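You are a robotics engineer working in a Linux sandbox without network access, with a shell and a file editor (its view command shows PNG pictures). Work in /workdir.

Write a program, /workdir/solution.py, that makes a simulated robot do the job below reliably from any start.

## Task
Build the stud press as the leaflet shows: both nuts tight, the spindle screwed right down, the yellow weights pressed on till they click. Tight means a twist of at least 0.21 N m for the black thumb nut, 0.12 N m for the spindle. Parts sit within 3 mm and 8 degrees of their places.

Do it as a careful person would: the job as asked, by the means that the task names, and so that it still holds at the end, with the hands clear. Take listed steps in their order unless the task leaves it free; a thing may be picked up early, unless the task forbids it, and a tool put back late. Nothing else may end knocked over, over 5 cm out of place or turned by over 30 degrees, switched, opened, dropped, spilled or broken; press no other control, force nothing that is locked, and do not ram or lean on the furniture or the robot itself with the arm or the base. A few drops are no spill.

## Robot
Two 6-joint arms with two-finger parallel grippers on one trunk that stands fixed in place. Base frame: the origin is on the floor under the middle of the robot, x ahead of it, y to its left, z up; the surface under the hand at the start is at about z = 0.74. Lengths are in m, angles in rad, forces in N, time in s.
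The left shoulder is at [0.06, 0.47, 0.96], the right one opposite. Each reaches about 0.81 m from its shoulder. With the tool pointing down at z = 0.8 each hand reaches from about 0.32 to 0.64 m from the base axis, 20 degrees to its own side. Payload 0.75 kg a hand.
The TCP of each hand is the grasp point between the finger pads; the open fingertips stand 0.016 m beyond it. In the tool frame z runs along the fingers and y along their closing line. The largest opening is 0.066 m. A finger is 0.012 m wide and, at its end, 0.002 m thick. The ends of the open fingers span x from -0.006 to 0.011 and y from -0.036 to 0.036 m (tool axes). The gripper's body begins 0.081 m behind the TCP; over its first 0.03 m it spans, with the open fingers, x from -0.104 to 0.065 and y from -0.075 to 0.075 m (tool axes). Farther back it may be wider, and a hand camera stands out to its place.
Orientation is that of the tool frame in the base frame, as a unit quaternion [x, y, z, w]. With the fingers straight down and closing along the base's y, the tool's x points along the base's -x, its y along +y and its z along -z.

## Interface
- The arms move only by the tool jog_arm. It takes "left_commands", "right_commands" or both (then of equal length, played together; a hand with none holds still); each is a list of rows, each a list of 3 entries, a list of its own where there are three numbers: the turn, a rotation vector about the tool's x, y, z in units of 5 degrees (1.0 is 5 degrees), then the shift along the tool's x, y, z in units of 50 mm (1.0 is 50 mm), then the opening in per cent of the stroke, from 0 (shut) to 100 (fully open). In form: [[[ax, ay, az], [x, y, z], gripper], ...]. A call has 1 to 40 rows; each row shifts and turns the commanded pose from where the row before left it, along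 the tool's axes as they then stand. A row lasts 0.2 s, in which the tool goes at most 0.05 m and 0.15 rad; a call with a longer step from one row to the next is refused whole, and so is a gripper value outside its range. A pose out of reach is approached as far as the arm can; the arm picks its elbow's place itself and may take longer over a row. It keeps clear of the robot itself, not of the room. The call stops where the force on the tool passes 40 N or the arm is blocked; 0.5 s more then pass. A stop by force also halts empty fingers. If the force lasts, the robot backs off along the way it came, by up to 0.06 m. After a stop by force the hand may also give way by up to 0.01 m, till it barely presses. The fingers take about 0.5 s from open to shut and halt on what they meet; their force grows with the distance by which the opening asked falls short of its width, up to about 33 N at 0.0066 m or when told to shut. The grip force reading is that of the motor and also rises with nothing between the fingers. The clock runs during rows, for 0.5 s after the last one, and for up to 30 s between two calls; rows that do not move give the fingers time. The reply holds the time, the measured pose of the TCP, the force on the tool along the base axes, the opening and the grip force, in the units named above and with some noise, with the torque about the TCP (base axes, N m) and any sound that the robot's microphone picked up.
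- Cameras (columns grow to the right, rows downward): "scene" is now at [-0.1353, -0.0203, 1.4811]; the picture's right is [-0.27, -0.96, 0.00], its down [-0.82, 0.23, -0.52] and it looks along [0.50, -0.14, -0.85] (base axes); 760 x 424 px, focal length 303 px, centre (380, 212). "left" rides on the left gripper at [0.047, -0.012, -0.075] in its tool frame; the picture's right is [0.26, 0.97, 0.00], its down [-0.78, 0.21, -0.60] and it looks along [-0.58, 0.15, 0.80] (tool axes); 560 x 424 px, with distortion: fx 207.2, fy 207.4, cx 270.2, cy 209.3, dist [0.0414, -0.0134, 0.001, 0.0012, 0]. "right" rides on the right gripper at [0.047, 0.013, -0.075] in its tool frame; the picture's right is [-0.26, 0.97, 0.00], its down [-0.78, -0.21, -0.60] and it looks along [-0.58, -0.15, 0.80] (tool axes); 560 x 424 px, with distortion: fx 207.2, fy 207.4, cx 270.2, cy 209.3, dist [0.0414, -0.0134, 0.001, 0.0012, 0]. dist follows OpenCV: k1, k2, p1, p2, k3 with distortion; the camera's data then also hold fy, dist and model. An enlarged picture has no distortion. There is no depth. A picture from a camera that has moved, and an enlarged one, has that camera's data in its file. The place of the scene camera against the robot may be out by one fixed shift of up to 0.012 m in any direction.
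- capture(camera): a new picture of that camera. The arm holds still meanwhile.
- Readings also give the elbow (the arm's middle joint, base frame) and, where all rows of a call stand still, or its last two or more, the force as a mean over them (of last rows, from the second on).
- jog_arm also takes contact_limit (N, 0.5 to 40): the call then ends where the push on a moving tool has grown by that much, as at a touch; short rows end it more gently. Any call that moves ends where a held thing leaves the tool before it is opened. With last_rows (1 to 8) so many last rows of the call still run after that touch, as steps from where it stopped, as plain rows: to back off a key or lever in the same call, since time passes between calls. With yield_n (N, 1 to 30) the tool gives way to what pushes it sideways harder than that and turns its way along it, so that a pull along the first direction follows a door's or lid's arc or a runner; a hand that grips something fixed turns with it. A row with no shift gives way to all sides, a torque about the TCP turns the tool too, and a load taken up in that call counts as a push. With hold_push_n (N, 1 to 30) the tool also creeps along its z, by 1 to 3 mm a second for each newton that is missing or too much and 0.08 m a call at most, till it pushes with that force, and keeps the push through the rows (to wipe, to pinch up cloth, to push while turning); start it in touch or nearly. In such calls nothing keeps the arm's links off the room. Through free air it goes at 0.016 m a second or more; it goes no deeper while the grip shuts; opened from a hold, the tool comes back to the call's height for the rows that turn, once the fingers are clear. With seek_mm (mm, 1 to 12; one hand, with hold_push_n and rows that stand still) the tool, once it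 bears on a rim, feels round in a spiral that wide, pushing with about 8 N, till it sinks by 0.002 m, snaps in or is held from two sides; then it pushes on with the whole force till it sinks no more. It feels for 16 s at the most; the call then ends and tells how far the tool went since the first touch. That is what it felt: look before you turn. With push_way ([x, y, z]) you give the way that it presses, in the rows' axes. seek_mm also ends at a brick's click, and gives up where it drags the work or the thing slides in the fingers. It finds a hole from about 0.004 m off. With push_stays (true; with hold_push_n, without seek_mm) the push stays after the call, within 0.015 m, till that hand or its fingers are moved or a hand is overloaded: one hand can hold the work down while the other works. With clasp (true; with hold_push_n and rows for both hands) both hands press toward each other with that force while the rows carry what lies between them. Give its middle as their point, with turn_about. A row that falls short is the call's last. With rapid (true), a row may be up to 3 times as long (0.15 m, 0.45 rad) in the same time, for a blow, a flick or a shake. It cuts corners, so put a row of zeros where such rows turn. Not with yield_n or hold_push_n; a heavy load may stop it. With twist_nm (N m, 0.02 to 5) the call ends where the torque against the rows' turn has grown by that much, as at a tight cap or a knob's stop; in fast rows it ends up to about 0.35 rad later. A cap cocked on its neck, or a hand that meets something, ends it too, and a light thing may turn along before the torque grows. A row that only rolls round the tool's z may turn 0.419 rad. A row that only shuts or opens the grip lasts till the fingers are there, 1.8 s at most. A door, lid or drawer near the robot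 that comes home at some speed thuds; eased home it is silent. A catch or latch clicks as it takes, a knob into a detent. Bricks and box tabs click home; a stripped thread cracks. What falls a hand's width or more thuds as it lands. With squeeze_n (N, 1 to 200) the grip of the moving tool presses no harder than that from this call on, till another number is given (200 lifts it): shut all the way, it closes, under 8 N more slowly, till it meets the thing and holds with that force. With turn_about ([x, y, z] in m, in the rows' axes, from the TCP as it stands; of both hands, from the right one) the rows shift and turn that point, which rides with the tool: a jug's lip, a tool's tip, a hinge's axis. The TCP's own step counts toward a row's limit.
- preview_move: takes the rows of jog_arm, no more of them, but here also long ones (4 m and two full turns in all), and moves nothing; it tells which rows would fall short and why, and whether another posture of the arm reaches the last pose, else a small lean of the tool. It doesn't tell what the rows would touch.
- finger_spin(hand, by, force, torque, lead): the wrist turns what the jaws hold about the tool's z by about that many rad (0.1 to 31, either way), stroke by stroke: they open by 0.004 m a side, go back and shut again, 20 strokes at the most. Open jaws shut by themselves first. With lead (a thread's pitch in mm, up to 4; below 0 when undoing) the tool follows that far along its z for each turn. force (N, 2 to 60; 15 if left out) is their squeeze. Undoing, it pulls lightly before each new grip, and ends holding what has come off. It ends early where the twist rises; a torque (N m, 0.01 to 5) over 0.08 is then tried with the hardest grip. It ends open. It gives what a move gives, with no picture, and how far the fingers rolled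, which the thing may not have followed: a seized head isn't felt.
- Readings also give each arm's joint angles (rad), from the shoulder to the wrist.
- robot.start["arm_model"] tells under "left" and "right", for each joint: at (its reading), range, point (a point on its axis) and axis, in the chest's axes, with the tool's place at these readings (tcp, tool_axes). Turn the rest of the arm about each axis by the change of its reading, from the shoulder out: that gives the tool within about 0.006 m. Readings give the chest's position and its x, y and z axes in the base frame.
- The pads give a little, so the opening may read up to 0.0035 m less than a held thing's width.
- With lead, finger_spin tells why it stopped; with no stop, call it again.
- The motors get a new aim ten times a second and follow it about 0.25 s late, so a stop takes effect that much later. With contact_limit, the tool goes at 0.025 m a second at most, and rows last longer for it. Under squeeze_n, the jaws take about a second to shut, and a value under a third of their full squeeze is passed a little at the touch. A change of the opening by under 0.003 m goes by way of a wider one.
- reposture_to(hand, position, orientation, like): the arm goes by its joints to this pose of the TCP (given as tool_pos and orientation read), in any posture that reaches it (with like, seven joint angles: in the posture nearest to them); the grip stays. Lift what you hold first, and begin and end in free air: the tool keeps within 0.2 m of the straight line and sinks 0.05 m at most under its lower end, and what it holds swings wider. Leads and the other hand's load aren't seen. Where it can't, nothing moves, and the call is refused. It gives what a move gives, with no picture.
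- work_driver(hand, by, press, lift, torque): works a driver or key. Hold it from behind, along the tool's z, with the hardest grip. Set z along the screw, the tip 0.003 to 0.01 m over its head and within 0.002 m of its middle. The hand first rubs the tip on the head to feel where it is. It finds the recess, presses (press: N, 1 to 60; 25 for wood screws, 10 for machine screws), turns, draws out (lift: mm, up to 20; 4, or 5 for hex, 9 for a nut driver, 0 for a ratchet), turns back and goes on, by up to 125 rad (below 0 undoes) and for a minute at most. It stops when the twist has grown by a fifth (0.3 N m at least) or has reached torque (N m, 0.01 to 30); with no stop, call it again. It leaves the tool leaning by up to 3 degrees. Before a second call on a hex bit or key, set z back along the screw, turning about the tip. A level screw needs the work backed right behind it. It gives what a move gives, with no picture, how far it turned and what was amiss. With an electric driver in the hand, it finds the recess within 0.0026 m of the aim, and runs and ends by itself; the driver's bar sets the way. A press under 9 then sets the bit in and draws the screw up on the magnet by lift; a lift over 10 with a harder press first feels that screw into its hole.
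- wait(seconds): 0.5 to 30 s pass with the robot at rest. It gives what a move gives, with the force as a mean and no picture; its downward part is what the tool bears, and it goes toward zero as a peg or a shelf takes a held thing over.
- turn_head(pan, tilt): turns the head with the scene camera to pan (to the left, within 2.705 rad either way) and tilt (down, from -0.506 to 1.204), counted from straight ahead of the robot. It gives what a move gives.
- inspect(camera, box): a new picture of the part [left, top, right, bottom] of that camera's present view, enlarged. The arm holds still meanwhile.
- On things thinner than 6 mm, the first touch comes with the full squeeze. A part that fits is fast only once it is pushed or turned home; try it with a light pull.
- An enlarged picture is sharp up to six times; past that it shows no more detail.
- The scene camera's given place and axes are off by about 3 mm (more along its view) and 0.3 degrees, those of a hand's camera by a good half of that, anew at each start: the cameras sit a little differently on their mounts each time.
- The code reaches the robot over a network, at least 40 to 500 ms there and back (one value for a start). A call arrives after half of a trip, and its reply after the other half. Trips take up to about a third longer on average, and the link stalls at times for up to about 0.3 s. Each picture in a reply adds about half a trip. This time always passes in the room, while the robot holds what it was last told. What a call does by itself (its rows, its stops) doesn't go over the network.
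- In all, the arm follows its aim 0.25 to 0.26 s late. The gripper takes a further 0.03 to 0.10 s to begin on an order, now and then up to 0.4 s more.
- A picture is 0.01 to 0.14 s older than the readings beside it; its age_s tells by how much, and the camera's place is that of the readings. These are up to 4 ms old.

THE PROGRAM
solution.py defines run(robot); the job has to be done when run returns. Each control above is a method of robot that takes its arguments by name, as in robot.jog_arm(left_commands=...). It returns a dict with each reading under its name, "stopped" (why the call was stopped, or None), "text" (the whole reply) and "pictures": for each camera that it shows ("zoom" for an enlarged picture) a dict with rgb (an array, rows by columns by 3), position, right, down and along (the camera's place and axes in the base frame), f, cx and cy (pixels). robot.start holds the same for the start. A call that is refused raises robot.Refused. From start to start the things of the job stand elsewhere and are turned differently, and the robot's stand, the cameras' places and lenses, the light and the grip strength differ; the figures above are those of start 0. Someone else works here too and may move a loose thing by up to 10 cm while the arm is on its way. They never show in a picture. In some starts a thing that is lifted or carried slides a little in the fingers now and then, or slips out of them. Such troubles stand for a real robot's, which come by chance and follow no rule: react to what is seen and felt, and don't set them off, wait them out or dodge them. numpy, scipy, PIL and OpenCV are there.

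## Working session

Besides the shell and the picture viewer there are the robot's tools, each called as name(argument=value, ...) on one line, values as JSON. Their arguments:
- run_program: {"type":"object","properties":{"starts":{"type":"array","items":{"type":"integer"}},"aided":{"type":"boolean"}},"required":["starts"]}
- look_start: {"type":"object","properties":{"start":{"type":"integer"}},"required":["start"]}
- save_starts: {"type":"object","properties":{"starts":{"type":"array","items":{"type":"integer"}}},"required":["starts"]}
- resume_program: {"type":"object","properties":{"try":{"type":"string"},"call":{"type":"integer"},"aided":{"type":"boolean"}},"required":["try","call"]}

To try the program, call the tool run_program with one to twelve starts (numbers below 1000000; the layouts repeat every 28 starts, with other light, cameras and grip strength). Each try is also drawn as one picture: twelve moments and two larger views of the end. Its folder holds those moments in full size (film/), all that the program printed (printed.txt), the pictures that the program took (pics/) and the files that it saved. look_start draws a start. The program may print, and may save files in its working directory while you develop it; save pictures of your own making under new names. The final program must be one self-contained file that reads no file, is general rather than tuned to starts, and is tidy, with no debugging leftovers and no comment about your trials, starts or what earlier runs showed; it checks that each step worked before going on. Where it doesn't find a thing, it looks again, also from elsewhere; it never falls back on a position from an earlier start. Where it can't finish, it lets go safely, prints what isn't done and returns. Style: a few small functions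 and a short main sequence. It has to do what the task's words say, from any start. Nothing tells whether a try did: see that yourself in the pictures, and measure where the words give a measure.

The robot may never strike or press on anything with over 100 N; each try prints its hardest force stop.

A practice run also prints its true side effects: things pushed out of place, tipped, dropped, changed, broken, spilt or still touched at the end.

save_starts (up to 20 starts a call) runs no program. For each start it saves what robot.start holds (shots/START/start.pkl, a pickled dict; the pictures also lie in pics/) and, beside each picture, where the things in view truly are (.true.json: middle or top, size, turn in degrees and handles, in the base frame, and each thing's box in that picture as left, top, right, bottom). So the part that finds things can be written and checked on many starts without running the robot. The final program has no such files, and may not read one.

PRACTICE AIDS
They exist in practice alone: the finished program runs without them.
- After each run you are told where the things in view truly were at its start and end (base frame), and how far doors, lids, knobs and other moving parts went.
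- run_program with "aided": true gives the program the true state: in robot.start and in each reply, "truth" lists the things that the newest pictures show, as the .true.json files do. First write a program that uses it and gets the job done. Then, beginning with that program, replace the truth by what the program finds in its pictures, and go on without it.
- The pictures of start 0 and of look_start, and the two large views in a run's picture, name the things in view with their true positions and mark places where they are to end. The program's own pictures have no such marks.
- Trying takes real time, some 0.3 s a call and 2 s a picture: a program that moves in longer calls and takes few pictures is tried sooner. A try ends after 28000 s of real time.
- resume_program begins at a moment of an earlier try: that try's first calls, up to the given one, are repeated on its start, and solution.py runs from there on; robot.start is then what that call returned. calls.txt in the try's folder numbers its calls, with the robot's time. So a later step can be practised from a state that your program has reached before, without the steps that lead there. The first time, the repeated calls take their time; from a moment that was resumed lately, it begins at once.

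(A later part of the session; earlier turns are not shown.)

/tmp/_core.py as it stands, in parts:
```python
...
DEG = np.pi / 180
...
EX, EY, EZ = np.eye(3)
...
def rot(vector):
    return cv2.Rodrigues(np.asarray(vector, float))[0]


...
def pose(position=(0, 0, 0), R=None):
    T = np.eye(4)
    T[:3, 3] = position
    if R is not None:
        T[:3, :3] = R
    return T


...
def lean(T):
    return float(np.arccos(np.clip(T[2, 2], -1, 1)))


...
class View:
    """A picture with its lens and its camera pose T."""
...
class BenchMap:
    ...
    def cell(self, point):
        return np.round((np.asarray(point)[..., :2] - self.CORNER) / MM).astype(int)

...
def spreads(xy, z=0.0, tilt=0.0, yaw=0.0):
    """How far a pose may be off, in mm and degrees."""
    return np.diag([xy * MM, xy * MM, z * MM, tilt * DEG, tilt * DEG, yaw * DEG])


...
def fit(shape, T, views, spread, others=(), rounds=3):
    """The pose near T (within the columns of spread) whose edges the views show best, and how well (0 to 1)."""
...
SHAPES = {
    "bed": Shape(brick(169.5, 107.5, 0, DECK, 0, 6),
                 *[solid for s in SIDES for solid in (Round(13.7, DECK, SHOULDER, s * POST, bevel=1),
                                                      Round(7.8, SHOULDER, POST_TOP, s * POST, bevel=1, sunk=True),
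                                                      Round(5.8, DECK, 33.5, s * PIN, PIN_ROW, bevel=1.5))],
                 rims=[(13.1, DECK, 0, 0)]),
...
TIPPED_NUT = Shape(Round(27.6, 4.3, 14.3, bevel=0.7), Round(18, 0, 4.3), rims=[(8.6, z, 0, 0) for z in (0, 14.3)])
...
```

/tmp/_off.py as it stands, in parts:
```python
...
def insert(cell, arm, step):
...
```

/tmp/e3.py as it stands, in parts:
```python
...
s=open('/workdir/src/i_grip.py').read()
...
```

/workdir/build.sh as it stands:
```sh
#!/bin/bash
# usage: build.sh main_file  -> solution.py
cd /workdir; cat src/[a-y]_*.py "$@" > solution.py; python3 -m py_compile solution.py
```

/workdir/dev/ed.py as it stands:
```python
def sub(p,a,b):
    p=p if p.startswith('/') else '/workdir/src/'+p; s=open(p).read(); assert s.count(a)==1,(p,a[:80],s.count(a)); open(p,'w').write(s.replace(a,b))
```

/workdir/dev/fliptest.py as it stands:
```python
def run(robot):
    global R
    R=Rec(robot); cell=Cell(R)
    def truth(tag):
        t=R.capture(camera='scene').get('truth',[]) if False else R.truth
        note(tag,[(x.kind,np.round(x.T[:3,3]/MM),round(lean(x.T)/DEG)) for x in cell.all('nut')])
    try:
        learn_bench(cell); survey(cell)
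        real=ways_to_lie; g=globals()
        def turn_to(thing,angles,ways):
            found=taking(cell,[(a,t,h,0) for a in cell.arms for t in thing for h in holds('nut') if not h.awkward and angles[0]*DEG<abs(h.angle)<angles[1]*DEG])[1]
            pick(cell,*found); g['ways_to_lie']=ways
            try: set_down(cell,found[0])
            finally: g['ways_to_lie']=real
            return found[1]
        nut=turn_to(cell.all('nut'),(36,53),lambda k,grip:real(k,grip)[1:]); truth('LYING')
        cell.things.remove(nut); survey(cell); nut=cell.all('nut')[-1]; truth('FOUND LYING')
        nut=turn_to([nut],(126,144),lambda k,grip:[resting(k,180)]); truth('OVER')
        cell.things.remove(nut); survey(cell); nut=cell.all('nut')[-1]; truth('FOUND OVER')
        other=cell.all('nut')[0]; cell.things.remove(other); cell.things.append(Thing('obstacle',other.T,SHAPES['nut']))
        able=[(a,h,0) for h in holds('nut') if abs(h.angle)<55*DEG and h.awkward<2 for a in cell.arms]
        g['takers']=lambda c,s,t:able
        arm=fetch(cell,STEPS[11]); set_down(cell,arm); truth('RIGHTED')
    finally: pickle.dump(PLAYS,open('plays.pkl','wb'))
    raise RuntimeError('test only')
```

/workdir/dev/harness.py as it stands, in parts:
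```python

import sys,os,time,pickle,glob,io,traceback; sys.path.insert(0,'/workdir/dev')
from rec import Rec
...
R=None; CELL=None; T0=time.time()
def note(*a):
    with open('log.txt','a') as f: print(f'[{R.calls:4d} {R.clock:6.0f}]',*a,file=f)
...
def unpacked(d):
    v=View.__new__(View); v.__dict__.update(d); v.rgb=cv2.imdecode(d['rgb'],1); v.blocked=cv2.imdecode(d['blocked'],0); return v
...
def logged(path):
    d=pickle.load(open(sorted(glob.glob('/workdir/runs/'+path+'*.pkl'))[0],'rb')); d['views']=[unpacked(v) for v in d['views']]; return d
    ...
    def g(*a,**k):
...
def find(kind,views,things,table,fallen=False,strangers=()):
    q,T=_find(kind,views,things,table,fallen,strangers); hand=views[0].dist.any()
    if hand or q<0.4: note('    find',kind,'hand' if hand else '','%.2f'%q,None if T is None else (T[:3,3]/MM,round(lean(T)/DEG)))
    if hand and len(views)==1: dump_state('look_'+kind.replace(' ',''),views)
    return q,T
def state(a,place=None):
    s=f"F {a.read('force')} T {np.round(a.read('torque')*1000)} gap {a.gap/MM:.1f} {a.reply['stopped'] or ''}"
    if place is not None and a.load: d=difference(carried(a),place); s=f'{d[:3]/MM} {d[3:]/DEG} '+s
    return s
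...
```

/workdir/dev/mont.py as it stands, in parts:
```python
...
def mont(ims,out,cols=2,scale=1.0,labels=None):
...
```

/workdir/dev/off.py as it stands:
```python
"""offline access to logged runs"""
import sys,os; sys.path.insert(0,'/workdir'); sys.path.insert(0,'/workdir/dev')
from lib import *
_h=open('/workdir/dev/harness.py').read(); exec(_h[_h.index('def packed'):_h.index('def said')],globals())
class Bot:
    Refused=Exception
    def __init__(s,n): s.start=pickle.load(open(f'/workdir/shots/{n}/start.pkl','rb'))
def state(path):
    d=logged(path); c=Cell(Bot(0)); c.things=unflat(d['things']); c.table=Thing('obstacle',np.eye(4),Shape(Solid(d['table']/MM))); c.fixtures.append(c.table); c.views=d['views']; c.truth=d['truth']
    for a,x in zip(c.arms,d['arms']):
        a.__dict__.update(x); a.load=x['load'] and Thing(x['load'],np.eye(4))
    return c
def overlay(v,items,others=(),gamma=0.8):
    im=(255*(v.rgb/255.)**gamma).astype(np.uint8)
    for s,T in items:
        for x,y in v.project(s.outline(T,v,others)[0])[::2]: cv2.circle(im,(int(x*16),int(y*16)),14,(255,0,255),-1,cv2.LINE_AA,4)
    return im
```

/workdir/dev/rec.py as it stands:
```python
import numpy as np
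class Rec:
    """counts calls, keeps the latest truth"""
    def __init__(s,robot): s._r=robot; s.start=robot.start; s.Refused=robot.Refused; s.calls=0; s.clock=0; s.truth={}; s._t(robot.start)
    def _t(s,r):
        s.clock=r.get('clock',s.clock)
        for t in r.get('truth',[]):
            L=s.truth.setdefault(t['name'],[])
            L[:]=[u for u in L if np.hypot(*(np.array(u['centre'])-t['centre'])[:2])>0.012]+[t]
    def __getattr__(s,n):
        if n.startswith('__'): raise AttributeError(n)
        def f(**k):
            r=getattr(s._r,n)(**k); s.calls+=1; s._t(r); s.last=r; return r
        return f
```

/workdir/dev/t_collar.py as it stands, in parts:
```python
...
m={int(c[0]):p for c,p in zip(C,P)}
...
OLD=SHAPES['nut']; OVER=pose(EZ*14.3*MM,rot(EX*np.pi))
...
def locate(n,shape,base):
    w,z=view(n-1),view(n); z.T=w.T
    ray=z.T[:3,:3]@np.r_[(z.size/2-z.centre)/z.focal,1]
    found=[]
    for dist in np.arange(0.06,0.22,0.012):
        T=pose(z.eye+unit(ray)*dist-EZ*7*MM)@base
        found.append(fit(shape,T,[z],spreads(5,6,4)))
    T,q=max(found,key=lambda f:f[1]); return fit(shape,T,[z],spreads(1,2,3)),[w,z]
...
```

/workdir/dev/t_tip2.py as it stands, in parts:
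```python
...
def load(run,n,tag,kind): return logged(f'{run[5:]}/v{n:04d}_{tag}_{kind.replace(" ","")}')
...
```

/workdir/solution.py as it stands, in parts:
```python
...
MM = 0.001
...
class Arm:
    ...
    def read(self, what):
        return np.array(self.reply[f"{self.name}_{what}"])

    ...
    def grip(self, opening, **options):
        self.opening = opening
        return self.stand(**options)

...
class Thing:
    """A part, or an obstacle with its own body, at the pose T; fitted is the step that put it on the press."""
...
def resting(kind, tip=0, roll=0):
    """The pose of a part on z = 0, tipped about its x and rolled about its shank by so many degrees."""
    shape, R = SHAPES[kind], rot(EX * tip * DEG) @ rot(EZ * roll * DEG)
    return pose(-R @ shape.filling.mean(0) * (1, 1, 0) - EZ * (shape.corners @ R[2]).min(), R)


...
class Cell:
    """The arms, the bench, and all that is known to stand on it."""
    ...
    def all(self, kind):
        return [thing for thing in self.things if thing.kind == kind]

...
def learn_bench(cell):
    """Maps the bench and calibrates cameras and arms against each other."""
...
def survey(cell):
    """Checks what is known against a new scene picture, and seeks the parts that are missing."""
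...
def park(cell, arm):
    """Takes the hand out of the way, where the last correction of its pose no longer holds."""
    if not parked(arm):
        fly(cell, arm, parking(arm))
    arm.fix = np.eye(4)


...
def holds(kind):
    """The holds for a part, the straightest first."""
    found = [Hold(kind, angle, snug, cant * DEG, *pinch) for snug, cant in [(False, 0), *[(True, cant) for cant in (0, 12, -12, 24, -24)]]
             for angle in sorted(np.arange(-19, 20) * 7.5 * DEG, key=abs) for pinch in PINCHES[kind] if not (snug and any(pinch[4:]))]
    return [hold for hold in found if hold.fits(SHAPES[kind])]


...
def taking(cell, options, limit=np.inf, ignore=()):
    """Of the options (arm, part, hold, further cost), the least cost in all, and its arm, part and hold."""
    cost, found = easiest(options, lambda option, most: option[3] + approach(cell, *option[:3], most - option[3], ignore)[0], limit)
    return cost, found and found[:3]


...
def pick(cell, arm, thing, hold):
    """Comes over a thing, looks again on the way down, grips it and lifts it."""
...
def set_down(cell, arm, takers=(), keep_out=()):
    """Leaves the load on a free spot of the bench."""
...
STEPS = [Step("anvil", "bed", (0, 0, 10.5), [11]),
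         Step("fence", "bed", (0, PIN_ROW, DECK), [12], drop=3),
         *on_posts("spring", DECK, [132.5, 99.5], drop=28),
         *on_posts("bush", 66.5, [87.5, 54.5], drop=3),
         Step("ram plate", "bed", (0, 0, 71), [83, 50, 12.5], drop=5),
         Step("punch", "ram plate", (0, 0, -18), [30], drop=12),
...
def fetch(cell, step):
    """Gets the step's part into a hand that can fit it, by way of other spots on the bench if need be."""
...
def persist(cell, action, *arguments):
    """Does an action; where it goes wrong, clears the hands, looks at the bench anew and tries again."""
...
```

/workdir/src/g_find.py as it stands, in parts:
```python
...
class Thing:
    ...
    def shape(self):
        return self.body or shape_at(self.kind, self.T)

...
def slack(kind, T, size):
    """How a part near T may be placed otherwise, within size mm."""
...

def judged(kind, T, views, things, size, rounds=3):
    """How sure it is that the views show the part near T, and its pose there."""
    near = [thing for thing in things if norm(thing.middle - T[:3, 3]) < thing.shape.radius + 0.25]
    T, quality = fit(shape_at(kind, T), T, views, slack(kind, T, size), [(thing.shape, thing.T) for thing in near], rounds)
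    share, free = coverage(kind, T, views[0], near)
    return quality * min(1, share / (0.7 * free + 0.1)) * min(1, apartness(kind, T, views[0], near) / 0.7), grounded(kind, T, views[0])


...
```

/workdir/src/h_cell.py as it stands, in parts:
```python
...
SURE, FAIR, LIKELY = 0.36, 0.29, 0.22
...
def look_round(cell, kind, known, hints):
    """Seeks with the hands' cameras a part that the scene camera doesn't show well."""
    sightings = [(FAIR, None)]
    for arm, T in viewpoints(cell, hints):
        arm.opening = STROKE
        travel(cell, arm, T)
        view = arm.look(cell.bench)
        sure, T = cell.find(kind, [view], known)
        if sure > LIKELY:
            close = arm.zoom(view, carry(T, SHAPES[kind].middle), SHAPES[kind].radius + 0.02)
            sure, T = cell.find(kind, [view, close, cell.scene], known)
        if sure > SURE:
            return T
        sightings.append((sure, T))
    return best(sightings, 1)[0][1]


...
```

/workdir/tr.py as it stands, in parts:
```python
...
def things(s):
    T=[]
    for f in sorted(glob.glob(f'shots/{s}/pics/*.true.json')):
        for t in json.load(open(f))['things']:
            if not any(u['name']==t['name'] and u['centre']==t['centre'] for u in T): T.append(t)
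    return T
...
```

```bash
cd /workdir; cat > dev/t_collar3.py <<'E'
from t_collar import *
FULL=TIPPED_NUT
def both(T,vs,oth=()):
    return [fit(FULL,U,vs,slack('nut',U,3),oth)[1] for U in (T,T@OVER)]
def show(tag,T,vs):
    print(tag,'lean %.0f'%(lean(T)/DEG),'as is / over: both views %.2f %.2f'%tuple(both(T,vs)),'| close %.2f %.2f'%tuple(both(T,vs[1:])) if len(vs)>1 else '')
def calls(run):
    P=sorted([os.path.basename(p)[:-4] for p in glob.glob(f'runs/{run}/pics/*.png')],key=lambda s:int(s.split('_')[0]))[3:]
    C=[l for l in [l.split() for l in open(f'runs/{run}/calls.txt')] if l[3] in('capture','inspect')]
    return {int(c[0]):p for c,p in zip(C,P)}
def looked(run,n,xyz,tip=0):
    c=state(f'{run}/s{n:04d}_look_nut'); v=c.views[0]; p=calls(run)[n+1]
    d=json.load(open(f'runs/{run}/pics/{p}.json')); d['rgb']=cv2.imread(f'runs/{run}/pics/{p}.png')[...,::-1]; z=View(d); z.T=v.T
    known=[t for t in c.things if t.kind in SHAPES or t.shape.radius>0.1]
    q,T=find('nut',[v,z],known,c.table,True); show(f'{run} look {n} q {q:.2f}',T,[v,z]); return z,T
print('UPSIDE DOWN'); ims=[]
z,T=looked('045_start51',119,None); ims.append(cv2.resize(z.rgb,(360,270)))
for n in (123,126,134,148):
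    d=logged(f'045_start51/v{n:04d}_measure'); show(n,d['T'],d['views'])
for n in (905,908,912,922):
    (T,q),vs=locate(n,FULL,OVER); show(n,fit(OLD,T@OVER,vs,spreads(4))[0],vs)
print('UPRIGHT')
for r,n in (('033_start12',550),('033_start17',92),('041_start34',935)): z,T=looked(r,n,None); ims.append(cv2.resize(z.rgb,(360,270)))
print('LYING')
for r,n in (('034_start19',820),('045_start51',84),('045_start52',77),('045_start46',128)): z,T=looked(r,n,None); ims.append(cv2.resize(overlay(z,[(FULL,T)]),(360,270)))
mont(ims,'pics/m.png',4)
E
time ./py dev/t_collar3.py 2>&1 | tail -22
```

```text
UPSIDE DOWN
045_start51 look 119 q 0.49 lean 0 as is / over: both views 0.47 0.47 | close 0.58 0.63
123 lean 0 as is / over: both views 0.43 0.51 | close 0.43 0.56
126 lean 0 as is / over: both views 0.33 0.51 | close 0.42 0.56
134 lean 1 as is / over: both views 0.36 0.52 | close 0.45 0.61
148 lean 0 as is / over: both views 0.38 0.54 | close 0.41 0.56
905 lean 1 as is / over: both views 0.36 0.54 | close 0.40 0.69
908 lean 1 as is / over: both views 0.45 0.50 | close 0.46 0.53
912 lean 0 as is / over: both views 0.26 0.48 | close 0.34 0.54
922 lean 1 as is / over: both views 0.30 0.47 | close 0.40 0.57
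UPRIGHT
033_start12 look 550 q 0.52 lean 0 as is / over: both views 0.58 0.32 | close 0.66 0.35
033_start17 look 92 q 0.58 lean 0 as is / over: both views 0.54 0.26 | close 0.59 0.26
041_start34 look 935 q 0.53 lean 0 as is / over: both views 0.58 0.32 | close 0.67 0.32
LYING
034_start19 look 820 q 0.44 lean 90 as is / over: both views 0.44 0.34 | close 0.48 0.38
045_start51 look 84 q 0.54 lean 90 as is / over: both views 0.54 0.44 | close 0.60 0.30
045_start52 look 77 q 0.46 lean 90 as is / over: both views 0.46 0.41 | close 0.50 0.48
045_start46 look 128 q 0.43 lean 90 as is / over: both views 0.45 0.31 | close 0.50 0.32
real	0m47.469s
user	0m47.436s
sys	0m0.327s
```

View /workdir/pics/m.png

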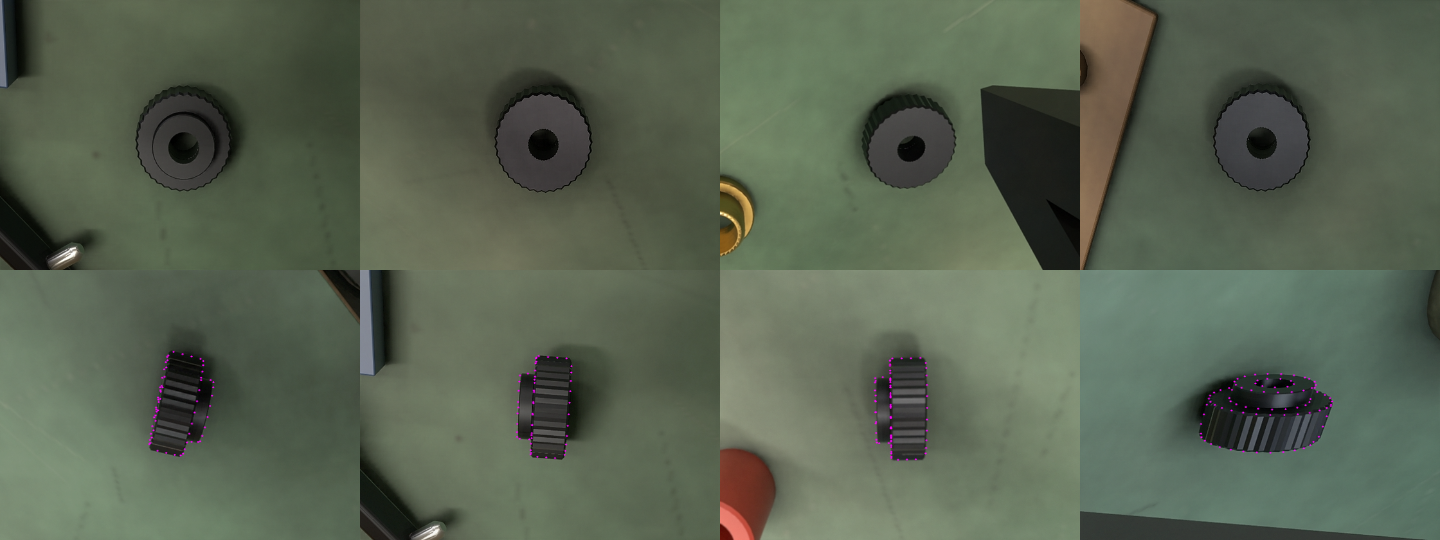

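```bash
cd /workdir; ./py - <<'E'
import sys; sys.path.insert(0,'/workdir/dev')
from ed import sub
sub('g_find.py','''def judged(kind,''','''def way_up(T, close):
    """A nut's pose T; but turned over if the nut seems upright and the close view shows its collar on top."""
    over = T @ pose(EZ * TIPPED_NUT.high[2], rot(EX * np.pi))
    (_, plain), (over, collared) = (fit(TIPPED_NUT, U, [close], spreads(3)) for U in (T, over))
    return over if lean(T) < 1 and collared > max(0.9 * plain, 0.36) else T


def judged(kind,''')
sub('h_cell.py','''            sure, T = cell.find(kind, [view, close, cell.scene], known)
''','''            sure, T = cell.find(kind, [view, close, cell.scene], known)
            if kind == "nut" and cell.begun and sure > FAIR:
                T = way_up(T, close)
''')
E
sed -i 's/(126,144)/(134,144)/' dev/fliptest.py
cat > dev/t_collar4.py <<'E'
from t_collar import *
random.seed(int(sys.argv[1])); fs=[f for f in glob.glob('runs/0[34]*/v*measure_nut.pkl') if f[5:8] in('031','032','033','034','039','041')]
random.shuffle(fs); R=[]
for f in fs[:420]:
    d=pickle.load(open(f,'rb')); T=d['T']
    if lean(T)>0.2 or (T[2,3]>0.76 and len(R)%3): continue
    z=unpacked(d['views'][1]); a,b=(fit(TIPPED_NUT,U,[z],spreads(3))[1] for U in (T,T@OVER)); R.append((a,b,b/max(a,1e-3)))
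    if lean(way_up(T,z))>1: print('FALSE',f,a,b)
print(len(R),np.percentile(np.array(R),[0,2,50,90,98,100],axis=0).round(2).tolist())
E
(./py dev/t_collar4.py 1 2>&1 | tail -5) & (./py dev/t_collar4.py 2 2>&1 | tail -5); wait; ./build.sh dev/harness.py dev/fliptest.py
```

```text
144 [[0.07, 0.07, 0.35], [0.43, 0.23, 0.42], [0.55, 0.3, 0.55], [0.6, 0.33, 0.63], [0.62, 0.36, 0.68], [0.64, 0.38, 1.09]]
159 [[0.38, 0.22, 0.37], [0.42, 0.23, 0.43], [0.54, 0.3, 0.56], [0.61, 0.34, 0.63], [0.62, 0.37, 0.67], [0.64, 0.39, 0.71]]
```

run_program(starts=[51,52,69], aided=true)

```text
start 51: the program crashed; ended at 160 s after 83 calls; force stops 0; side effects: none; picture: runs/046_start51/film.png
truly, at the start (base frame, m): press bed middle [0.482, 0.04, 0.817], turned -89.0 degrees; black anvil die middle [0.51, 0.201, 0.783], turned -92.0 degrees; white fence bar middle [0.314, 0.052, 0.748], turned -43.0 degrees; ram plate middle [0.325, 0.235, 0.746], turned -107.0 degrees; steel punch die middle [0.59, -0.061, 0.765], turned -52.0 degrees; blue cross bar middle [0.402, 0.275, 0.748], turned -92.0 degrees; red rubber spring middle [0.312, -0.173, 0.762], turned 16.0 degrees; brass guide bush middle [0.506, -0.097, 0.748], turned -72.0 degrees; thick washer middle [0.378, -0.301, 0.755], turned -67.0 degrees; red rubber spring middle [0.53, -0.219, 0.762], turned 107.0 degrees; brass guide bush middle [0.243, -0.273, 0.748], turned -128.0 degrees; thick washer middle [0.43, -0.279, 0.755], turned -67.0 degrees; black thumb nut middle [0.308, -0.023, 0.747], turned 42.0 degrees; black thumb nut middle [0.408, -0.11, 0.747], turned 25.0 degrees; spindle middle [0.453, 0.307, 0.753], turned -143.0 degrees; yellow fly weight middle [0.476, -0.16, 0.753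], turned -53.0 degrees
truly, at the end (base frame, m): press bed middle [0.482, 0.04, 0.817], turned -89.0 degrees; black anvil die middle [0.51, 0.201, 0.783], turned -92.0 degrees; white fence bar middle [0.314, 0.052, 0.748], turned -43.0 degrees; ram plate middle [0.325, 0.235, 0.746], turned -107.0 degrees; steel punch die middle [0.59, -0.061, 0.765], turned -52.0 degrees; blue cross bar middle [0.402, 0.275, 0.748], turned -92.0 degrees; red rubber spring middle [0.312, -0.173, 0.762], turned 16.0 degrees; brass guide bush middle [0.506, -0.097, 0.748], turned -72.0 degrees; thick washer middle [0.378, -0.301, 0.755], turned -67.0 degrees; red rubber spring middle [0.53, -0.219, 0.762], turned 107.0 degrees; brass guide bush middle [0.243, -0.273, 0.748], turned -128.0 degrees; thick washer middle [0.43, -0.279, 0.755], turned -67.0 degrees; black thumb nut middle [0.308, -0.023, 0.747], turned 42.0 degrees; black thumb nut middle [0.418, 0.396, 0.754], turned -177.0 degrees; spindle middle [0.453, 0.307, 0.753], turned -143.0 degrees; yellow fly weight middle [0.476, -0.16, 0.753], turned -53.0 degrees
Traceback (most recent call last):
  File "solution.py", line 2455, in run
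    nut=turn_to([nut],(134,144),lambda k,grip:[resting(k,180)]); truth('OVER')
  File "solution.py", line 2449, in turn_to
    pick(cell,*found); g['ways_to_lie']=ways
    ~~~~^^^^^^^^^^^^^
TypeError: Value after * must be an iterable, not NoneType

start 52: the program crashed; ended at 153 s after 78 calls; force stops 0; side effects: none; picture: runs/046_start52/film.png
truly, at the start (base frame, m): press bed middle [0.465, -0.072, 0.817], turned 61.0 degrees; black anvil die middle [0.52, 0.078, 0.783], turned -88.0 degrees; white fence bar middle [0.293, 0.096, 0.748], turned 33.0 degrees; ram plate middle [0.37, 0.34, 0.746], turned 103.0 degrees; steel punch die middle [0.405, 0.368, 0.765], turned 31.0 degrees; blue cross bar middle [0.424, 0.131, 0.748], turned -98.0 degrees; red rubber spring middle [0.397, -0.23, 0.762], turned -19.0 degrees; brass guide bush middle [0.35, -0.442, 0.748], turned 67.0 degrees; thick washer middle [0.376, -0.365, 0.755], turned -83.0 degrees; red rubber spring middle [0.679, -0.158, 0.762], turned 118.0 degrees; brass guide bush middle [0.241, -0.125, 0.748], turned 61.0 degrees; thick washer middle [0.432, -0.359, 0.755], turned -83.0 degrees; black thumb nut middle [0.312, -0.059, 0.747], turned 70.0 degrees; black thumb nut middle [0.312, -0.179, 0.747], turned 38.0 degrees; spindle middle [0.528, 0.385, 0.751], turned -75.0 degrees; yellow fly weight middle [0.322, -0.266, 0.753], turned -80.0 degrees
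truly, at the end (base frame, m): press bed middle [0.465, -0.072, 0.817], turned 61.0 degrees; black anvil die middle [0.52, 0.078, 0.783], turned -88.0 degrees; white fence bar middle [0.293, 0.096, 0.748], turned 33.0 degrees; ram plate middle [0.37, 0.34, 0.746], turned 103.0 degrees; steel punch die middle [0.405, 0.368, 0.765], turned 31.0 degrees; blue cross bar middle [0.424, 0.131, 0.748], turned -98.0 degrees; red rubber spring middle [0.397, -0.23, 0.762], turned -19.0 degrees; brass guide bush middle [0.35, -0.442, 0.748], turned 67.0 degrees; thick washer middle [0.376, -0.365, 0.755], turned -83.0 degrees; red rubber spring middle [0.679, -0.158, 0.762], turned 118.0 degrees; brass guide bush middle [0.241, -0.125, 0.748], turned 61.0 degrees; thick washer middle [0.432, -0.359, 0.755], turned -83.0 degrees; black thumb nut middle [0.312, -0.059, 0.747], turned 70.0 degrees; black thumb nut middle [0.347, -0.196, 0.754], turned -146.0 degrees; spindle middle [0.528, 0.385, 0.751], turned -75.0 degrees; yellow fly weight middle [0.322, -0.266, 0.753], turned -80.0 degrees
Traceback (most recent call last):
  File "solution.py", line 2455, in run
    nut=turn_to([nut],(134,144),lambda k,grip:[resting(k,180)]); truth('OVER')
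  File "solution.py", line 2449, in turn_to
    pick(cell,*found); g['ways_to_lie']=ways
    ~~~~^^^^^^^^^^^^^
TypeError: Value after * must be an iterable, not NoneType

start 69: the program crashed; ended at 96 s after 45 calls; force stops 0; side effects: none; picture: runs/046_start69/film.png
truly, at the start (base frame, m): press bed middle [0.398, 0.015, 0.817], turned 113.0 degrees; black anvil die middle [0.487, 0.193, 0.783], turned -90.0 degrees; white fence bar middle [0.273, 0.095, 0.748], turned 98.0 degrees; ram plate middle [0.312, 0.438, 0.746], turned -6.0 degrees; steel punch die middle [0.43, 0.234, 0.751], turned -88.0 degrees; blue cross bar middle [0.35, 0.286, 0.748], turned -89.0 degrees; red rubber spring middle [0.4, -0.258, 0.762], turned -158.0 degrees; brass guide bush middle [0.321, -0.296, 0.748], turned -115.0 degrees; thick washer middle [0.251, -0.238, 0.755], turned -77.0 degrees; red rubber spring middle [0.425, -0.197, 0.762], turned 113.0 degrees; brass guide bush middle [0.515, -0.233, 0.748], turned 81.0 degrees; thick washer middle [0.305, -0.226, 0.755], turned -77.0 degrees; black thumb nut middle [0.323, -0.12, 0.747], turned -137.0 degrees; black thumb nut middle [0.444, -0.131, 0.747], turned 48.0 degrees; spindle middle [0.487, 0.333, 0.787], turned 0.0 degrees; yellow fly weight middle [0.463, -0.319, 0.753], turned -62.0 degrees
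truly, at the end (base frame, m): press bed middle [0.398, 0.015, 0.817], turned 113.0 degrees; black anvil die middle [0.487, 0.193, 0.783], turned -90.0 degrees; white fence bar middle [0.273, 0.095, 0.748], turned 98.0 degrees; ram plate middle [0.312, 0.438, 0.746], turned -6.0 degrees; steel punch die middle [0.43, 0.234, 0.751], turned -88.0 degrees; blue cross bar middle [0.35, 0.286, 0.748], turned -89.0 degrees; red rubber spring middle [0.4, -0.258, 0.762], turned -158.0 degrees; brass guide bush middle [0.321, -0.296, 0.748], turned -115.0 degrees; thick washer middle [0.251, -0.238, 0.755], turned -77.0 degrees; red rubber spring middle [0.425, -0.197, 0.762], turned 113.0 degrees; thick washer middle [0.305, -0.226, 0.755], turned -77.0 degrees; black thumb nut middle [0.36, -0.206, 0.747], turned -134.0 degrees; black thumb nut middle [0.444, -0.131, 0.747], turned 48.0 degrees; spindle middle [0.487, 0.333, 0.787], turned 0.0 degrees; yellow fly weight middle [0.463, -0.319, 0.753], turned -62.0 degrees; washer rest middle [0.278, -0.232, 0.748], turned -77.0 degrees
Traceback (most recent call last):
  File "solution.py", line 2453, in run
    nut=turn_to(cell.all('nut'),(36,53),lambda k,grip:real(k,grip)[1:]); truth('LYING')
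  File "solution.py", line 2449, in turn_to
    pick(cell,*found); g['ways_to_lie']=ways
    ~~~~^^^^^^^^^^^^^
  File "solution.py", line 2367, in g
    try: r=f(*a,**k)
           ~^^^^^^^^
  File "solution.py", line 1600, in pick
    expect(cell, arm, thing, slack(thing.kind, thing.T, 5))
    ~~~~~~^^^^^^^^^^^^^^^^^^^^^^^^^^^^^^^^^^^^^^^^^^^^^^^^^
  File "solution.py", line 1588, in expect
    raise Trouble(f"the {thing.kind} isn't where it was")
<run_path>.Trouble: the nut isn't where it was
```

```bash
cd /workdir; ./build.sh; for s in 51 52 69; do echo == $s; sed -n '/FOUND LYING/,$p' runs/046_start$s/log.txt | grep -v "find \(bed\|block\|cross\|ram\|rest\|spring\|weight\|fence\|anvil\|bush\|washer\|spindle\|punch\)" | cut -c1-125 | tail -42; done
```

```text
== 51
[  83    157] FOUND LYING [('nut', array([312., -23., 740.]), 0), ('nut', array([424., 390., 754.]), 90)]
== 52
[  78    150] FOUND LYING [('nut', array([309., -60., 740.]), 0), ('nut', array([ 348., -203.,  754.]), 90)]
== 69
```

```bash
cd /workdir; cat > dev/fliptest.py <<'E'


def run(robot):
    global R
    R=Rec(robot); cell=Cell(R); real=ways_to_lie; g=globals(); N={}
    def truth(tag): note(tag,[(x.kind,np.round(x.T[:3,3]/MM),round(lean(x.T)/DEG)) for x in cell.all('nut')])
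    def turn_to(thing,angles,ways):
        found=taking(cell,[(a,t,h,0) for a in cell.arms for t in thing for h in holds('nut') if not h.awkward and angles[0]*DEG<abs(h.angle)<angles[1]*DEG])[1]
        pick(cell,*found); g['ways_to_lie']=ways; N['nut']=found[1]
        try: set_down(cell,found[0])
        finally: g['ways_to_lie']=real
    def right(cell):
        arm=fetch(cell,STEPS[11]); set_down(cell,arm); truth('RIGHTED'); park(cell,arm); R.capture(camera='scene')
    try:
        learn_bench(cell); survey(cell)
        persist(cell,lambda c:turn_to(c.all('nut'),(36,53),lambda k,grip:real(k,grip)[1:])); truth('LYING')
        try: turn_to([N['nut']],(119,144),lambda k,grip:[resting(k,158,-np.arctan2(grip[1,1],grip[0,1])/DEG+h) for h in (0,180)])
        except Trouble as e: note('as expected',e)
        truth('OVER'); cell.things.remove(N['nut']); survey(cell); truth('FOUND OVER')
        other=cell.all('nut')[0]; cell.things.remove(other); cell.things.append(Thing('obstacle',other.T,SHAPES['nut']))
        able=[(a,h,0) for h in holds('nut') if abs(h.angle)<55*DEG and h.awkward<2 for a in cell.arms]
        g['takers']=lambda c,s,t:able
        right(cell)
    finally: pickle.dump(PLAYS,open('plays.pkl','wb'))
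    raise RuntimeError('test only')
E
./build.sh dev/harness.py dev/fliptest.py; ./py -c "import ast;ast.parse(open('solution.py').read())"
```

```text
(no output)
```

run_program(starts=[51,52,44], aided=true)

```text
start 51: the program crashed; ended at 277 s after 160 calls; force stops 0; side effects: none; picture: runs/047_start51/film.png
truly, at the start (base frame, m): press bed middle [0.482, 0.04, 0.817], turned -89.0 degrees; black anvil die middle [0.51, 0.201, 0.783], turned -92.0 degrees; white fence bar middle [0.314, 0.052, 0.748], turned -43.0 degrees; ram plate middle [0.325, 0.235, 0.746], turned -107.0 degrees; steel punch die middle [0.59, -0.061, 0.765], turned -52.0 degrees; blue cross bar middle [0.402, 0.275, 0.748], turned -92.0 degrees; red rubber spring middle [0.312, -0.173, 0.762], turned 16.0 degrees; brass guide bush middle [0.506, -0.097, 0.748], turned -72.0 degrees; thick washer middle [0.378, -0.301, 0.755], turned -67.0 degrees; red rubber spring middle [0.53, -0.219, 0.762], turned 107.0 degrees; brass guide bush middle [0.243, -0.273, 0.748], turned -128.0 degrees; thick washer middle [0.43, -0.279, 0.755], turned -67.0 degrees; black thumb nut middle [0.308, -0.023, 0.747], turned 42.0 degrees; black thumb nut middle [0.408, -0.11, 0.747], turned 25.0 degrees; spindle middle [0.453, 0.307, 0.753], turned -143.0 degrees; yellow fly weight middle [0.476, -0.16, 0.753], turned -53.0 degrees
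truly, at the end (base frame, m): press bed middle [0.482, 0.04, 0.817], turned -89.0 degrees; black anvil die middle [0.51, 0.201, 0.783], turned -92.0 degrees; white fence bar middle [0.314, 0.052, 0.748], turned -43.0 degrees; ram plate middle [0.325, 0.235, 0.746], turned -107.0 degrees; steel punch die middle [0.59, -0.061, 0.765], turned -52.0 degrees; blue cross bar middle [0.402, 0.275, 0.748], turned -92.0 degrees; red rubber spring middle [0.312, -0.173, 0.762], turned 16.0 degrees; brass guide bush middle [0.506, -0.097, 0.748], turned -72.0 degrees; thick washer middle [0.378, -0.301, 0.755], turned -67.0 degrees; red rubber spring middle [0.53, -0.219, 0.762], turned 107.0 degrees; brass guide bush middle [0.243, -0.273, 0.748], turned -128.0 degrees; thick washer middle [0.43, -0.279, 0.755], turned -67.0 degrees; black thumb nut middle [0.308, -0.023, 0.747], turned 42.0 degrees; black thumb nut middle [0.434, 0.404, 0.747], turned -75.0 degrees; spindle middle [0.453, 0.307, 0.753], turned -143.0 degrees; yellow fly weight middle [0.476, -0.16, 0.753], turned -53.0 degrees
Traceback (most recent call last):
  File "solution.py", line 2460, in run
    raise RuntimeError('test only')
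RuntimeError: test only

start 52: the program crashed; ended at 290 s after 157 calls; force stops 0; side effects: none; picture: runs/047_start52/film.png
truly, at the start (base frame, m): press bed middle [0.465, -0.072, 0.817], turned 61.0 degrees; black anvil die middle [0.52, 0.078, 0.783], turned -88.0 degrees; white fence bar middle [0.293, 0.096, 0.748], turned 33.0 degrees; ram plate middle [0.37, 0.34, 0.746], turned 103.0 degrees; steel punch die middle [0.405, 0.368, 0.765], turned 31.0 degrees; blue cross bar middle [0.424, 0.131, 0.748], turned -98.0 degrees; red rubber spring middle [0.397, -0.23, 0.762], turned -19.0 degrees; brass guide bush middle [0.35, -0.442, 0.748], turned 67.0 degrees; thick washer middle [0.376, -0.365, 0.755], turned -83.0 degrees; red rubber spring middle [0.679, -0.158, 0.762], turned 118.0 degrees; brass guide bush middle [0.241, -0.125, 0.748], turned 61.0 degrees; thick washer middle [0.432, -0.359, 0.755], turned -83.0 degrees; black thumb nut middle [0.312, -0.059, 0.747], turned 70.0 degrees; black thumb nut middle [0.312, -0.179, 0.747], turned 38.0 degrees; spindle middle [0.528, 0.385, 0.751], turned -75.0 degrees; yellow fly weight middle [0.322, -0.266, 0.753], turned -80.0 degrees
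truly, at the end (base frame, m): press bed middle [0.465, -0.072, 0.817], turned 61.0 degrees; black anvil die middle [0.52, 0.078, 0.783], turned -88.0 degrees; white fence bar middle [0.293, 0.096, 0.748], turned 33.0 degrees; ram plate middle [0.37, 0.34, 0.746], turned 103.0 degrees; steel punch die middle [0.405, 0.368, 0.765], turned 31.0 degrees; blue cross bar middle [0.424, 0.131, 0.748], turned -98.0 degrees; red rubber spring middle [0.397, -0.23, 0.762], turned -19.0 degrees; brass guide bush middle [0.35, -0.442, 0.748], turned 67.0 degrees; thick washer middle [0.376, -0.365, 0.755], turned -83.0 degrees; red rubber spring middle [0.679, -0.158, 0.762], turned 118.0 degrees; brass guide bush middle [0.241, -0.125, 0.748], turned 61.0 degrees; black thumb nut middle [0.312, -0.059, 0.747], turned 70.0 degrees; black thumb nut middle [0.377, 0.218, 0.747], turned 75.0 degrees; spindle middle [0.528, 0.385, 0.751], turned -75.0 degrees; yellow fly weight middle [0.322, -0.266, 0.753], turned -80.0 degrees; yellow fly weight middle [0.535, -0.216, 0.753], turned -153.0 degrees
Traceback (most recent call last):
  File "solution.py", line 2460, in run
    raise RuntimeError('test only')
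RuntimeError: test only

start 44: the program crashed; ended at 391 s after 152 calls; force stops 0; side effects: none; picture: runs/047_start44/film.png
truly, at the start (base frame, m): press bed middle [0.479, 0.007, 0.817], turned -91.0 degrees; black anvil die middle [0.485, 0.199, 0.783], turned -91.0 degrees; white fence bar middle [0.621, -0.099, 0.748], turned -101.0 degrees; ram plate middle [0.29, 0.248, 0.746], turned -117.0 degrees; steel punch die middle [0.298, 0.27, 0.777], turned 97.0 degrees; blue cross bar middle [0.383, 0.215, 0.748], turned -95.0 degrees; red rubber spring middle [0.382, 0.079, 0.762], turned -74.0 degrees; brass guide bush middle [0.293, -0.066, 0.748], turned 11.0 degrees; thick washer middle [0.36, -0.291, 0.755], turned -85.0 degrees; red rubber spring middle [0.326, -0.224, 0.762], turned 168.0 degrees; brass guide bush middle [0.343, -0.012, 0.748], turned -123.0 degrees; thick washer middle [0.416, -0.287, 0.755], turned -85.0 degrees; black thumb nut middle [0.254, -0.18, 0.747], turned 18.0 degrees; black thumb nut middle [0.37, -0.147, 0.747], turned 100.0 degrees; spindle middle [0.44, 0.422, 0.751], turned 41.0 degrees; yellow fly weight middle [0.591, -0.195, 0.753], turned -19.0 degrees
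truly, at the end (base frame, m): press bed middle [0.479, 0.007, 0.817], turned -91.0 degrees; black anvil die middle [0.485, 0.199, 0.783], turned -91.0 degrees; white fence bar middle [0.621, -0.099, 0.748], turned -101.0 degrees; ram plate middle [0.29, 0.248, 0.746], turned -117.0 degrees; steel punch die middle [0.298, 0.27, 0.777], turned 97.0 degrees; blue cross bar middle [0.383, 0.215, 0.748], turned -95.0 degrees; red rubber spring middle [0.382, 0.079, 0.762], turned -74.0 degrees; brass guide bush middle [0.293, -0.066, 0.748], turned 11.0 degrees; thick washer middle [0.36, -0.291, 0.755], turned -85.0 degrees; red rubber spring middle [0.326, -0.224, 0.762], turned 168.0 degrees; brass guide bush middle [0.343, -0.012, 0.748], turned -123.0 degrees; thick washer middle [0.416, -0.287, 0.755], turned -85.0 degrees; black thumb nut middle [0.254, -0.18, 0.747], turned 18.0 degrees; black thumb nut middle [0.281, -0.174, 0.747], turned -67.0 degrees; spindle middle [0.44, 0.422, 0.751], turned 41.0 degrees; washer rest middle [0.388, -0.289, 0.748], turned -85.0 degrees
Traceback (most recent call last):
  File "solution.py", line 2458, in run
    right(cell)
    ~~~~~^^^^^^
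  File "solution.py", line 2448, in right
    arm=fetch(cell,STEPS[11]); set_down(cell,arm); truth('RIGHTED'); park(cell,arm); R.capture(camera='scene')
  File "solution.py", line 2052, in fetch
    shift(cell, loose, able)
    ~~~~~^^^^^^^^^^^^^^^^^^^
  File "solution.py", line 2367, in g
    try: r=f(*a,**k)
           ~^^^^^^^^
  File "solution.py", line 1801, in shift
    pick(cell, arm, thing, hold)
    ~~~~^^^^^^^^^^^^^^^^^^^^^^^^
  File "solution.py", line 2367, in g
    try: r=f(*a,**k)
           ~^^^^^^^^
  File "solution.py", line 1614, in pick
    raise Trouble(f"the fingers missed the {thing.kind}")
<run_path>.Trouble: the fingers missed the nut
```

```bash
cd /workdir; ./build.sh; for s in 51 52 44; do echo == $s; sed -n '/ LYING/,$p' runs/047_start$s/log.txt | grep -v "find \(bed\|block\|cross\|ram\|rest\|spring\|weight\|fence\|anvil\|bush\|washer\|spindle\|punch\)" | cut -c1-125 | tail -38; done
```

```text
== 51
[  70    135] LYING [('nut', array([312., -23., 740.]), 0), ('nut', array([424., 393., 754.]), 90)]
[  70    135] > pick L nut@[424, 393, 754]/90 hold120~0w28
[  73    142]     measure nut [424.9 392.6 753.8] lean 90.0 d [ 0.5 -0.2  0. ] [ 0. -0. -0.] q 0.45
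[  76    145]     measure nut [425.2 392.5 753.8] lean 90.0 d [ 0.3 -0.2  0. ] [ 0.  -0.  -0.2] q 0.47
[  81    148]     measure nut [426.5 392.7 753.7] lean 87.1 d [ 1.3  0.2 -0.1] [ 2.9  0.1 -0. ] q 0.56
[  82    150] > set_down L
[  84    150]     check_load nut [426.3 393.3 800.1] lean 86.9 d [-0.  -0.   0.2] [ 0.1 -0.   0.5] q 0.58
[  87    155]     check_load nut [464.  416.1 787.7] lean 158.2 d [ 0.3 -0.5 -0.4] [-0.5  0.3  0.2] q 0.60
[  95    162]     measure nut [457.6 418.3 756. ] lean 158.0 d [-2.5  1.6 -2.2] [ 0.  -0.   2.2] q 0.25
[  95    162] TROUBLE set_down Trouble("the nut isn't where it was")
[  95    162] as expected the nut isn't where it was
[  95    162] OVER [('nut', array([312., -23., 740.]), 0), ('nut', array([460., 417., 758.]), 158)]
[  95    162] > survey
[ 103    169] > look_round nut [bed@[481, 40, 740] block@[518, 281, 740] cross bar@[407, 275, 740]] [[0.5 0.4 0.7]]
[ 105    183]     find nut hand 0.50 (array([455.8, 418.7, 740. ]), 0)
[ 106    183]     find nut hand 0.43 (array([457.3, 419.3, 754.3]), 180)
[ 106    183]   bed bed@[481, 40, 740] -89 lacks [] clutter 7
[ 106    183] FOUND OVER [('nut', array([312., -23., 740.]), 0), ('nut', array([457., 419., 754.]), 180)]
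[ 106    183] > shift [nut@[457, 419, 754]/180] [[L hold0~0w28 0] [R hold0~0w28 0] [L hold-7~0w28 0]]
[ 106    183] > pick L nut@[457, 419, 754]/180 hold-142~0w28
[ 109    209]     measure nut [456.5 419.4 754.3] lean 180.0 d [-0.8  0.1  0. ] [0. 0. 0.] q 0.52
[ 112    211]     measure nut [456.6 419.2 754.3] lean 180.0 d [ 0.1 -0.1  0. ] [0. 0. 0.] q 0.55
[ 117    214]     measure nut [454.5 420.4 753.5] lean 178.5 d [-2.1  1.1 -0.8] [ 1.1 -1.1 -0. ] q 0.57
[ 118    216] > set_down L [[L hold0~0w28 0] [R hold0~0w28 0] [L hold-7~0w28 0]] []
[ 120    216]     check_load nut [453.8 420.7 798.1] lean 178.3 d [-0.1 -0.  -0.6] [0.3 0.1 0. ] q 0.57
[ 123    233]     check_load nut [447.3 406.6 781.3] lean 93.9 d [-0.   0.1 -0.8] [ 2.9 -1.6  0. ] q 0.53
[ 131    241]     measure nut [442.6 406.7 753.4] lean 90.0 d [-1.8  0.8 -0.4] [-0.   0.  -0.1] q 0.51
[ 131    241] > pick L nut@[443, 407, 753]/90 hold-52~0w28
[ 134    247]     measure nut [443.2 407.4 753.4] lean 90.0 d [0.6 0.7 0. ] [ 0.  -0.   1.4] q 0.45
[ 138    250]     measure nut [443.3 407.4 753.4] lean 90.0 d [0.1 0.  0. ] [-0.  -0.  -0.3] q 0.51
[ 144    254]     measure nut [443.  407.9 752.4] lean 90.2 d [-0.4  0.5 -0.9] [ 0.1 -0.1  0. ] q 0.60
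[ 145    255] > set_down L
[ 147    255]     check_load nut [441.  409.5 798.5] lean 89.8 d [ 0.2  0.1 -1.4] [-0.4  0.2  0.1] q 0.63
[ 150    263]     check_load nut [442.3 399.  767.9] lean 1.2 d [-0.1 -3.6 -0.7] [-2.1  0.4  0. ] q 0.60
[ 158    270]     measure nut [439.1 405.5 740. ] lean 0.0 d [-0.9  4.6  0. ] [0. 0. 0.] q 0.57
[ 158    270] RIGHTED [('nut', array([439., 405., 740.]), 0)]
== 52
[  68    131] LYING [('nut', array([309., -60., 740.]), 0), ('nut', array([ 348., -203.,  753.]), 90)]
[  68    131] > pick R nut@[348, -203, 753]/90 hold-120~0w28
[  72    144]     measure nut [ 348.2 -202.4  753.3] lean 90.0 d [-0.3  0.3  0. ] [0.  0.  1.9] q 0.38
[  76    146]     measure nut [ 348.3 -202.7  753.7] lean 90.0 d [ 0.2 -0.2  0.3] [-0.   0.   0.5] q 0.40
[  81    150]     measure nut [ 346.6 -203.8  753.3] lean 87.7 d [-1.8 -1.2 -0.3] [2.  1.3 0. ] q 0.41
[  82    152] > set_down R
[  84    152]     check_load nut [ 347.8 -204.1  800.8] lean 87.3 d [-0.  -0.1 -0. ] [ 0.2  0.1 -0. ] q 0.45
[  87    158]     check_load nut [ 337.2 -181.9  783.5] lean 159.3 d [-0.   0.1  0.1] [-1.4 -0.3 -0.1] q 0.41
[  94    164]     measure nut [ 338.7 -181.1  758.2] lean 158.0 d [-1.2  2.   0. ] [0.  0.  1.3] q 0.23
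[  94    164] TROUBLE set_down Trouble("the nut isn't where it was")
[  94    164] as expected the nut isn't where it was
[  94    164] OVER [('nut', array([309., -60., 740.]), 0), ('nut', array([ 340., -183.,  758.]), 158)]
[  94    164] > survey
[ 101    171] > look_round nut [bed@[468, -79, 740] block@[518, 154, 740] cross bar@[424, 128, 740]] [[ 0.3 -0.2  0.7]]
[ 103    185]     find nut hand 0.39 (array([ 338.8, -179.7,  740. ]), 0)
[ 104    185]     find nut hand 0.36 (array([ 339.7, -178.2,  754.3]), 180)
[ 104    185]   bed bed@[468, -79, 740] 60 lacks [] clutter 6
[ 104    185] FOUND OVER [('nut', array([309., -60., 740.]), 0), ('nut', array([ 340., -178.,  754.]), 180)]
[ 104    185] > shift [nut@[340, -178, 754]/180] [[L hold0~0w28 0] [R hold0~0w28 0] [L hold-7~0w28 0]]
[ 104    185] > pick R nut@[340, -178, 754]/180 hold-142~0w28
[ 107    216]     measure nut [ 339.6 -179.1  754.3] lean 180.0 d [-0.1 -0.9  0. ] [0. 0. 0.] q 0.40
[ 110    218]     measure nut [ 339.6 -179.1  754.3] lean 180.0 d [-0.  0.  0.] [0. 0. 0.] q 0.44
[ 116    222]     measure nut [ 339.9 -178.1  753.5] lean 178.5 d [ 0.3  1.  -0.8] [-0.7 -1.3 -0. ] q 0.47
[ 117    224] > set_down R [[L hold0~0w28 0] [R hold0~0w28 0] [L hold-7~0w28 0]] []
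[ 119    224]     check_load nut [ 340.2 -178.5  797.7] lean 178.4 d [-0.2  0.  -0.8] [ 0.  -0.1  0. ] q 0.48
[ 122    238]     check_load nut [321.7  -4.5 783.9] lean 91.5 d [ 0.1  1.2 -0.5] [-1.4  0.  -0.1] q 0.39
[ 129    244]     measure nut [321.5  -9.6 753.7] lean 90.0 d [-0.7 -3.1 -0.1] [-0.   0.  -0.4] q 0.41
[ 129    244] > pick L nut@[322, -10, 754]/90 hold-52~0w28
[ 133    260]     measure nut [322.1  -9.2 753.7] lean 90.0 d [0.6 0.4 0. ] [ 0.   0.  -0.1] q 0.40
[ 137    263]     measure nut [322.   -9.4 753.7] lean 90.0 d [-0.1 -0.2  0. ] [-0.  -0.  -0.3] q 0.46
[ 142    266]     measure nut [321.5  -9.2 752.5] lean 89.7 d [-0.5  0.2 -1.2] [ 0.3  0.  -0. ] q 0.60
[ 143    268] > set_down L
[ 145    268]     check_load nut [319.3  -7.2 793.5] lean 89.0 d [-0.2 -0.3 -1.6] [ 0.4  0.  -0.1] q 0.66
[ 148    277]     check_load nut [380.6 216.1 769.5] lean 0.7 d [ 0.1  0.  -0. ] [ 0.2 -0.1  0. ] q 0.65
[ 155    284]     measure nut [377.9 214.7 740.1] lean 0.0 d [-2.3 -2.9  0.1] [0. 0. 0.] q 0.53
[ 155    284] RIGHTED [('nut', array([378., 215., 740.]), 0)]
== 44
[ 106    307] LYING [('nut', array([ 253., -178.,  740.]), 0), ('nut', array([ 369., -210.,  754.]), 90)]
[ 106    307] > pick R nut@[369, -210, 754]/90 hold120~0w28
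[ 109    312]     measure nut [ 369.6 -210.2  753.9] lean 90.0 d [0.3 0.1 0. ] [0.  0.  0.5] q 0.50
[ 113    315]     measure nut [ 369.6 -210.3  753.9] lean 90.0 d [ 0.  -0.2  0. ] [-0.  0.  0.] q 0.54
[ 118    318]     measure nut [ 370.2 -209.7  753.5] lean 87.7 d [ 0.5  0.7 -0.3] [1.9 1.3 0. ] q 0.61
[ 119    320] > set_down R
[ 121    320]     check_load nut [ 370.8 -209.5  800.2] lean 88.1 d [ 0.  -0.  -0.1] [-0.3 -0.1 -0.4] q 0.64
[ 124    325]     check_load nut [ 340.3 -160.7  785.2] lean 157.5 d [-0.  -0.   0.1] [-0.1 -0.   0. ] q 0.65
[ 132    332]     measure nut [ 335.3 -157.5  758.2] lean 158.0 d [-6.7  3.3  0. ] [-0.  -0.  -3.9] q 0.24
[ 132    332] TROUBLE set_down Trouble("the nut isn't where it was")
[ 132    332] as expected the nut isn't where it was
[ 132    332] OVER [('nut', array([ 253., -178.,  740.]), 0), ('nut', array([ 342., -161.,  758.]), 158)]
[ 132    332] > survey
[ 139    338] > look_round nut [bed@[471, 10, 740] block@[483, 282, 740] cross bar@[380, 217, 740]] [[ 0.3 -0.2  0.7]]
[ 141    351]     find nut hand 0.60 (array([ 336.9, -159.3,  740. ]), 0)
[ 142    351]     find nut hand 0.42 (array([ 338.5, -158. ,  754.3]), 180)
[ 142    351]   bed bed@[471, 10, 740] -90 lacks [] clutter 6
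[ 142    351] FOUND OVER [('nut', array([ 253., -178.,  740.]), 0), ('nut', array([ 338., -158.,  754.]), 180)]
[ 142    351] > shift [nut@[338, -158, 754]/180] [[L hold0~0w28 0] [R hold0~0w28 0] [L hold-7~0w28 0]]
[ 142    351] > pick R nut@[338, -158, 754]/180 hold-142~0w28
[ 145    385]     measure nut [ 337.8 -158.7  754.3] lean 180.0 d [-0.6 -0.7  0. ] [0. 0. 0.] q 0.54
[ 148    387]     measure nut [ 337.6 -158.9  754.3] lean 180.0 d [-0.2 -0.2  0. ] [0. 0. 0.] q 0.62
[ 152    391] TROUBLE pick Trouble('the fingers missed the nut')
```

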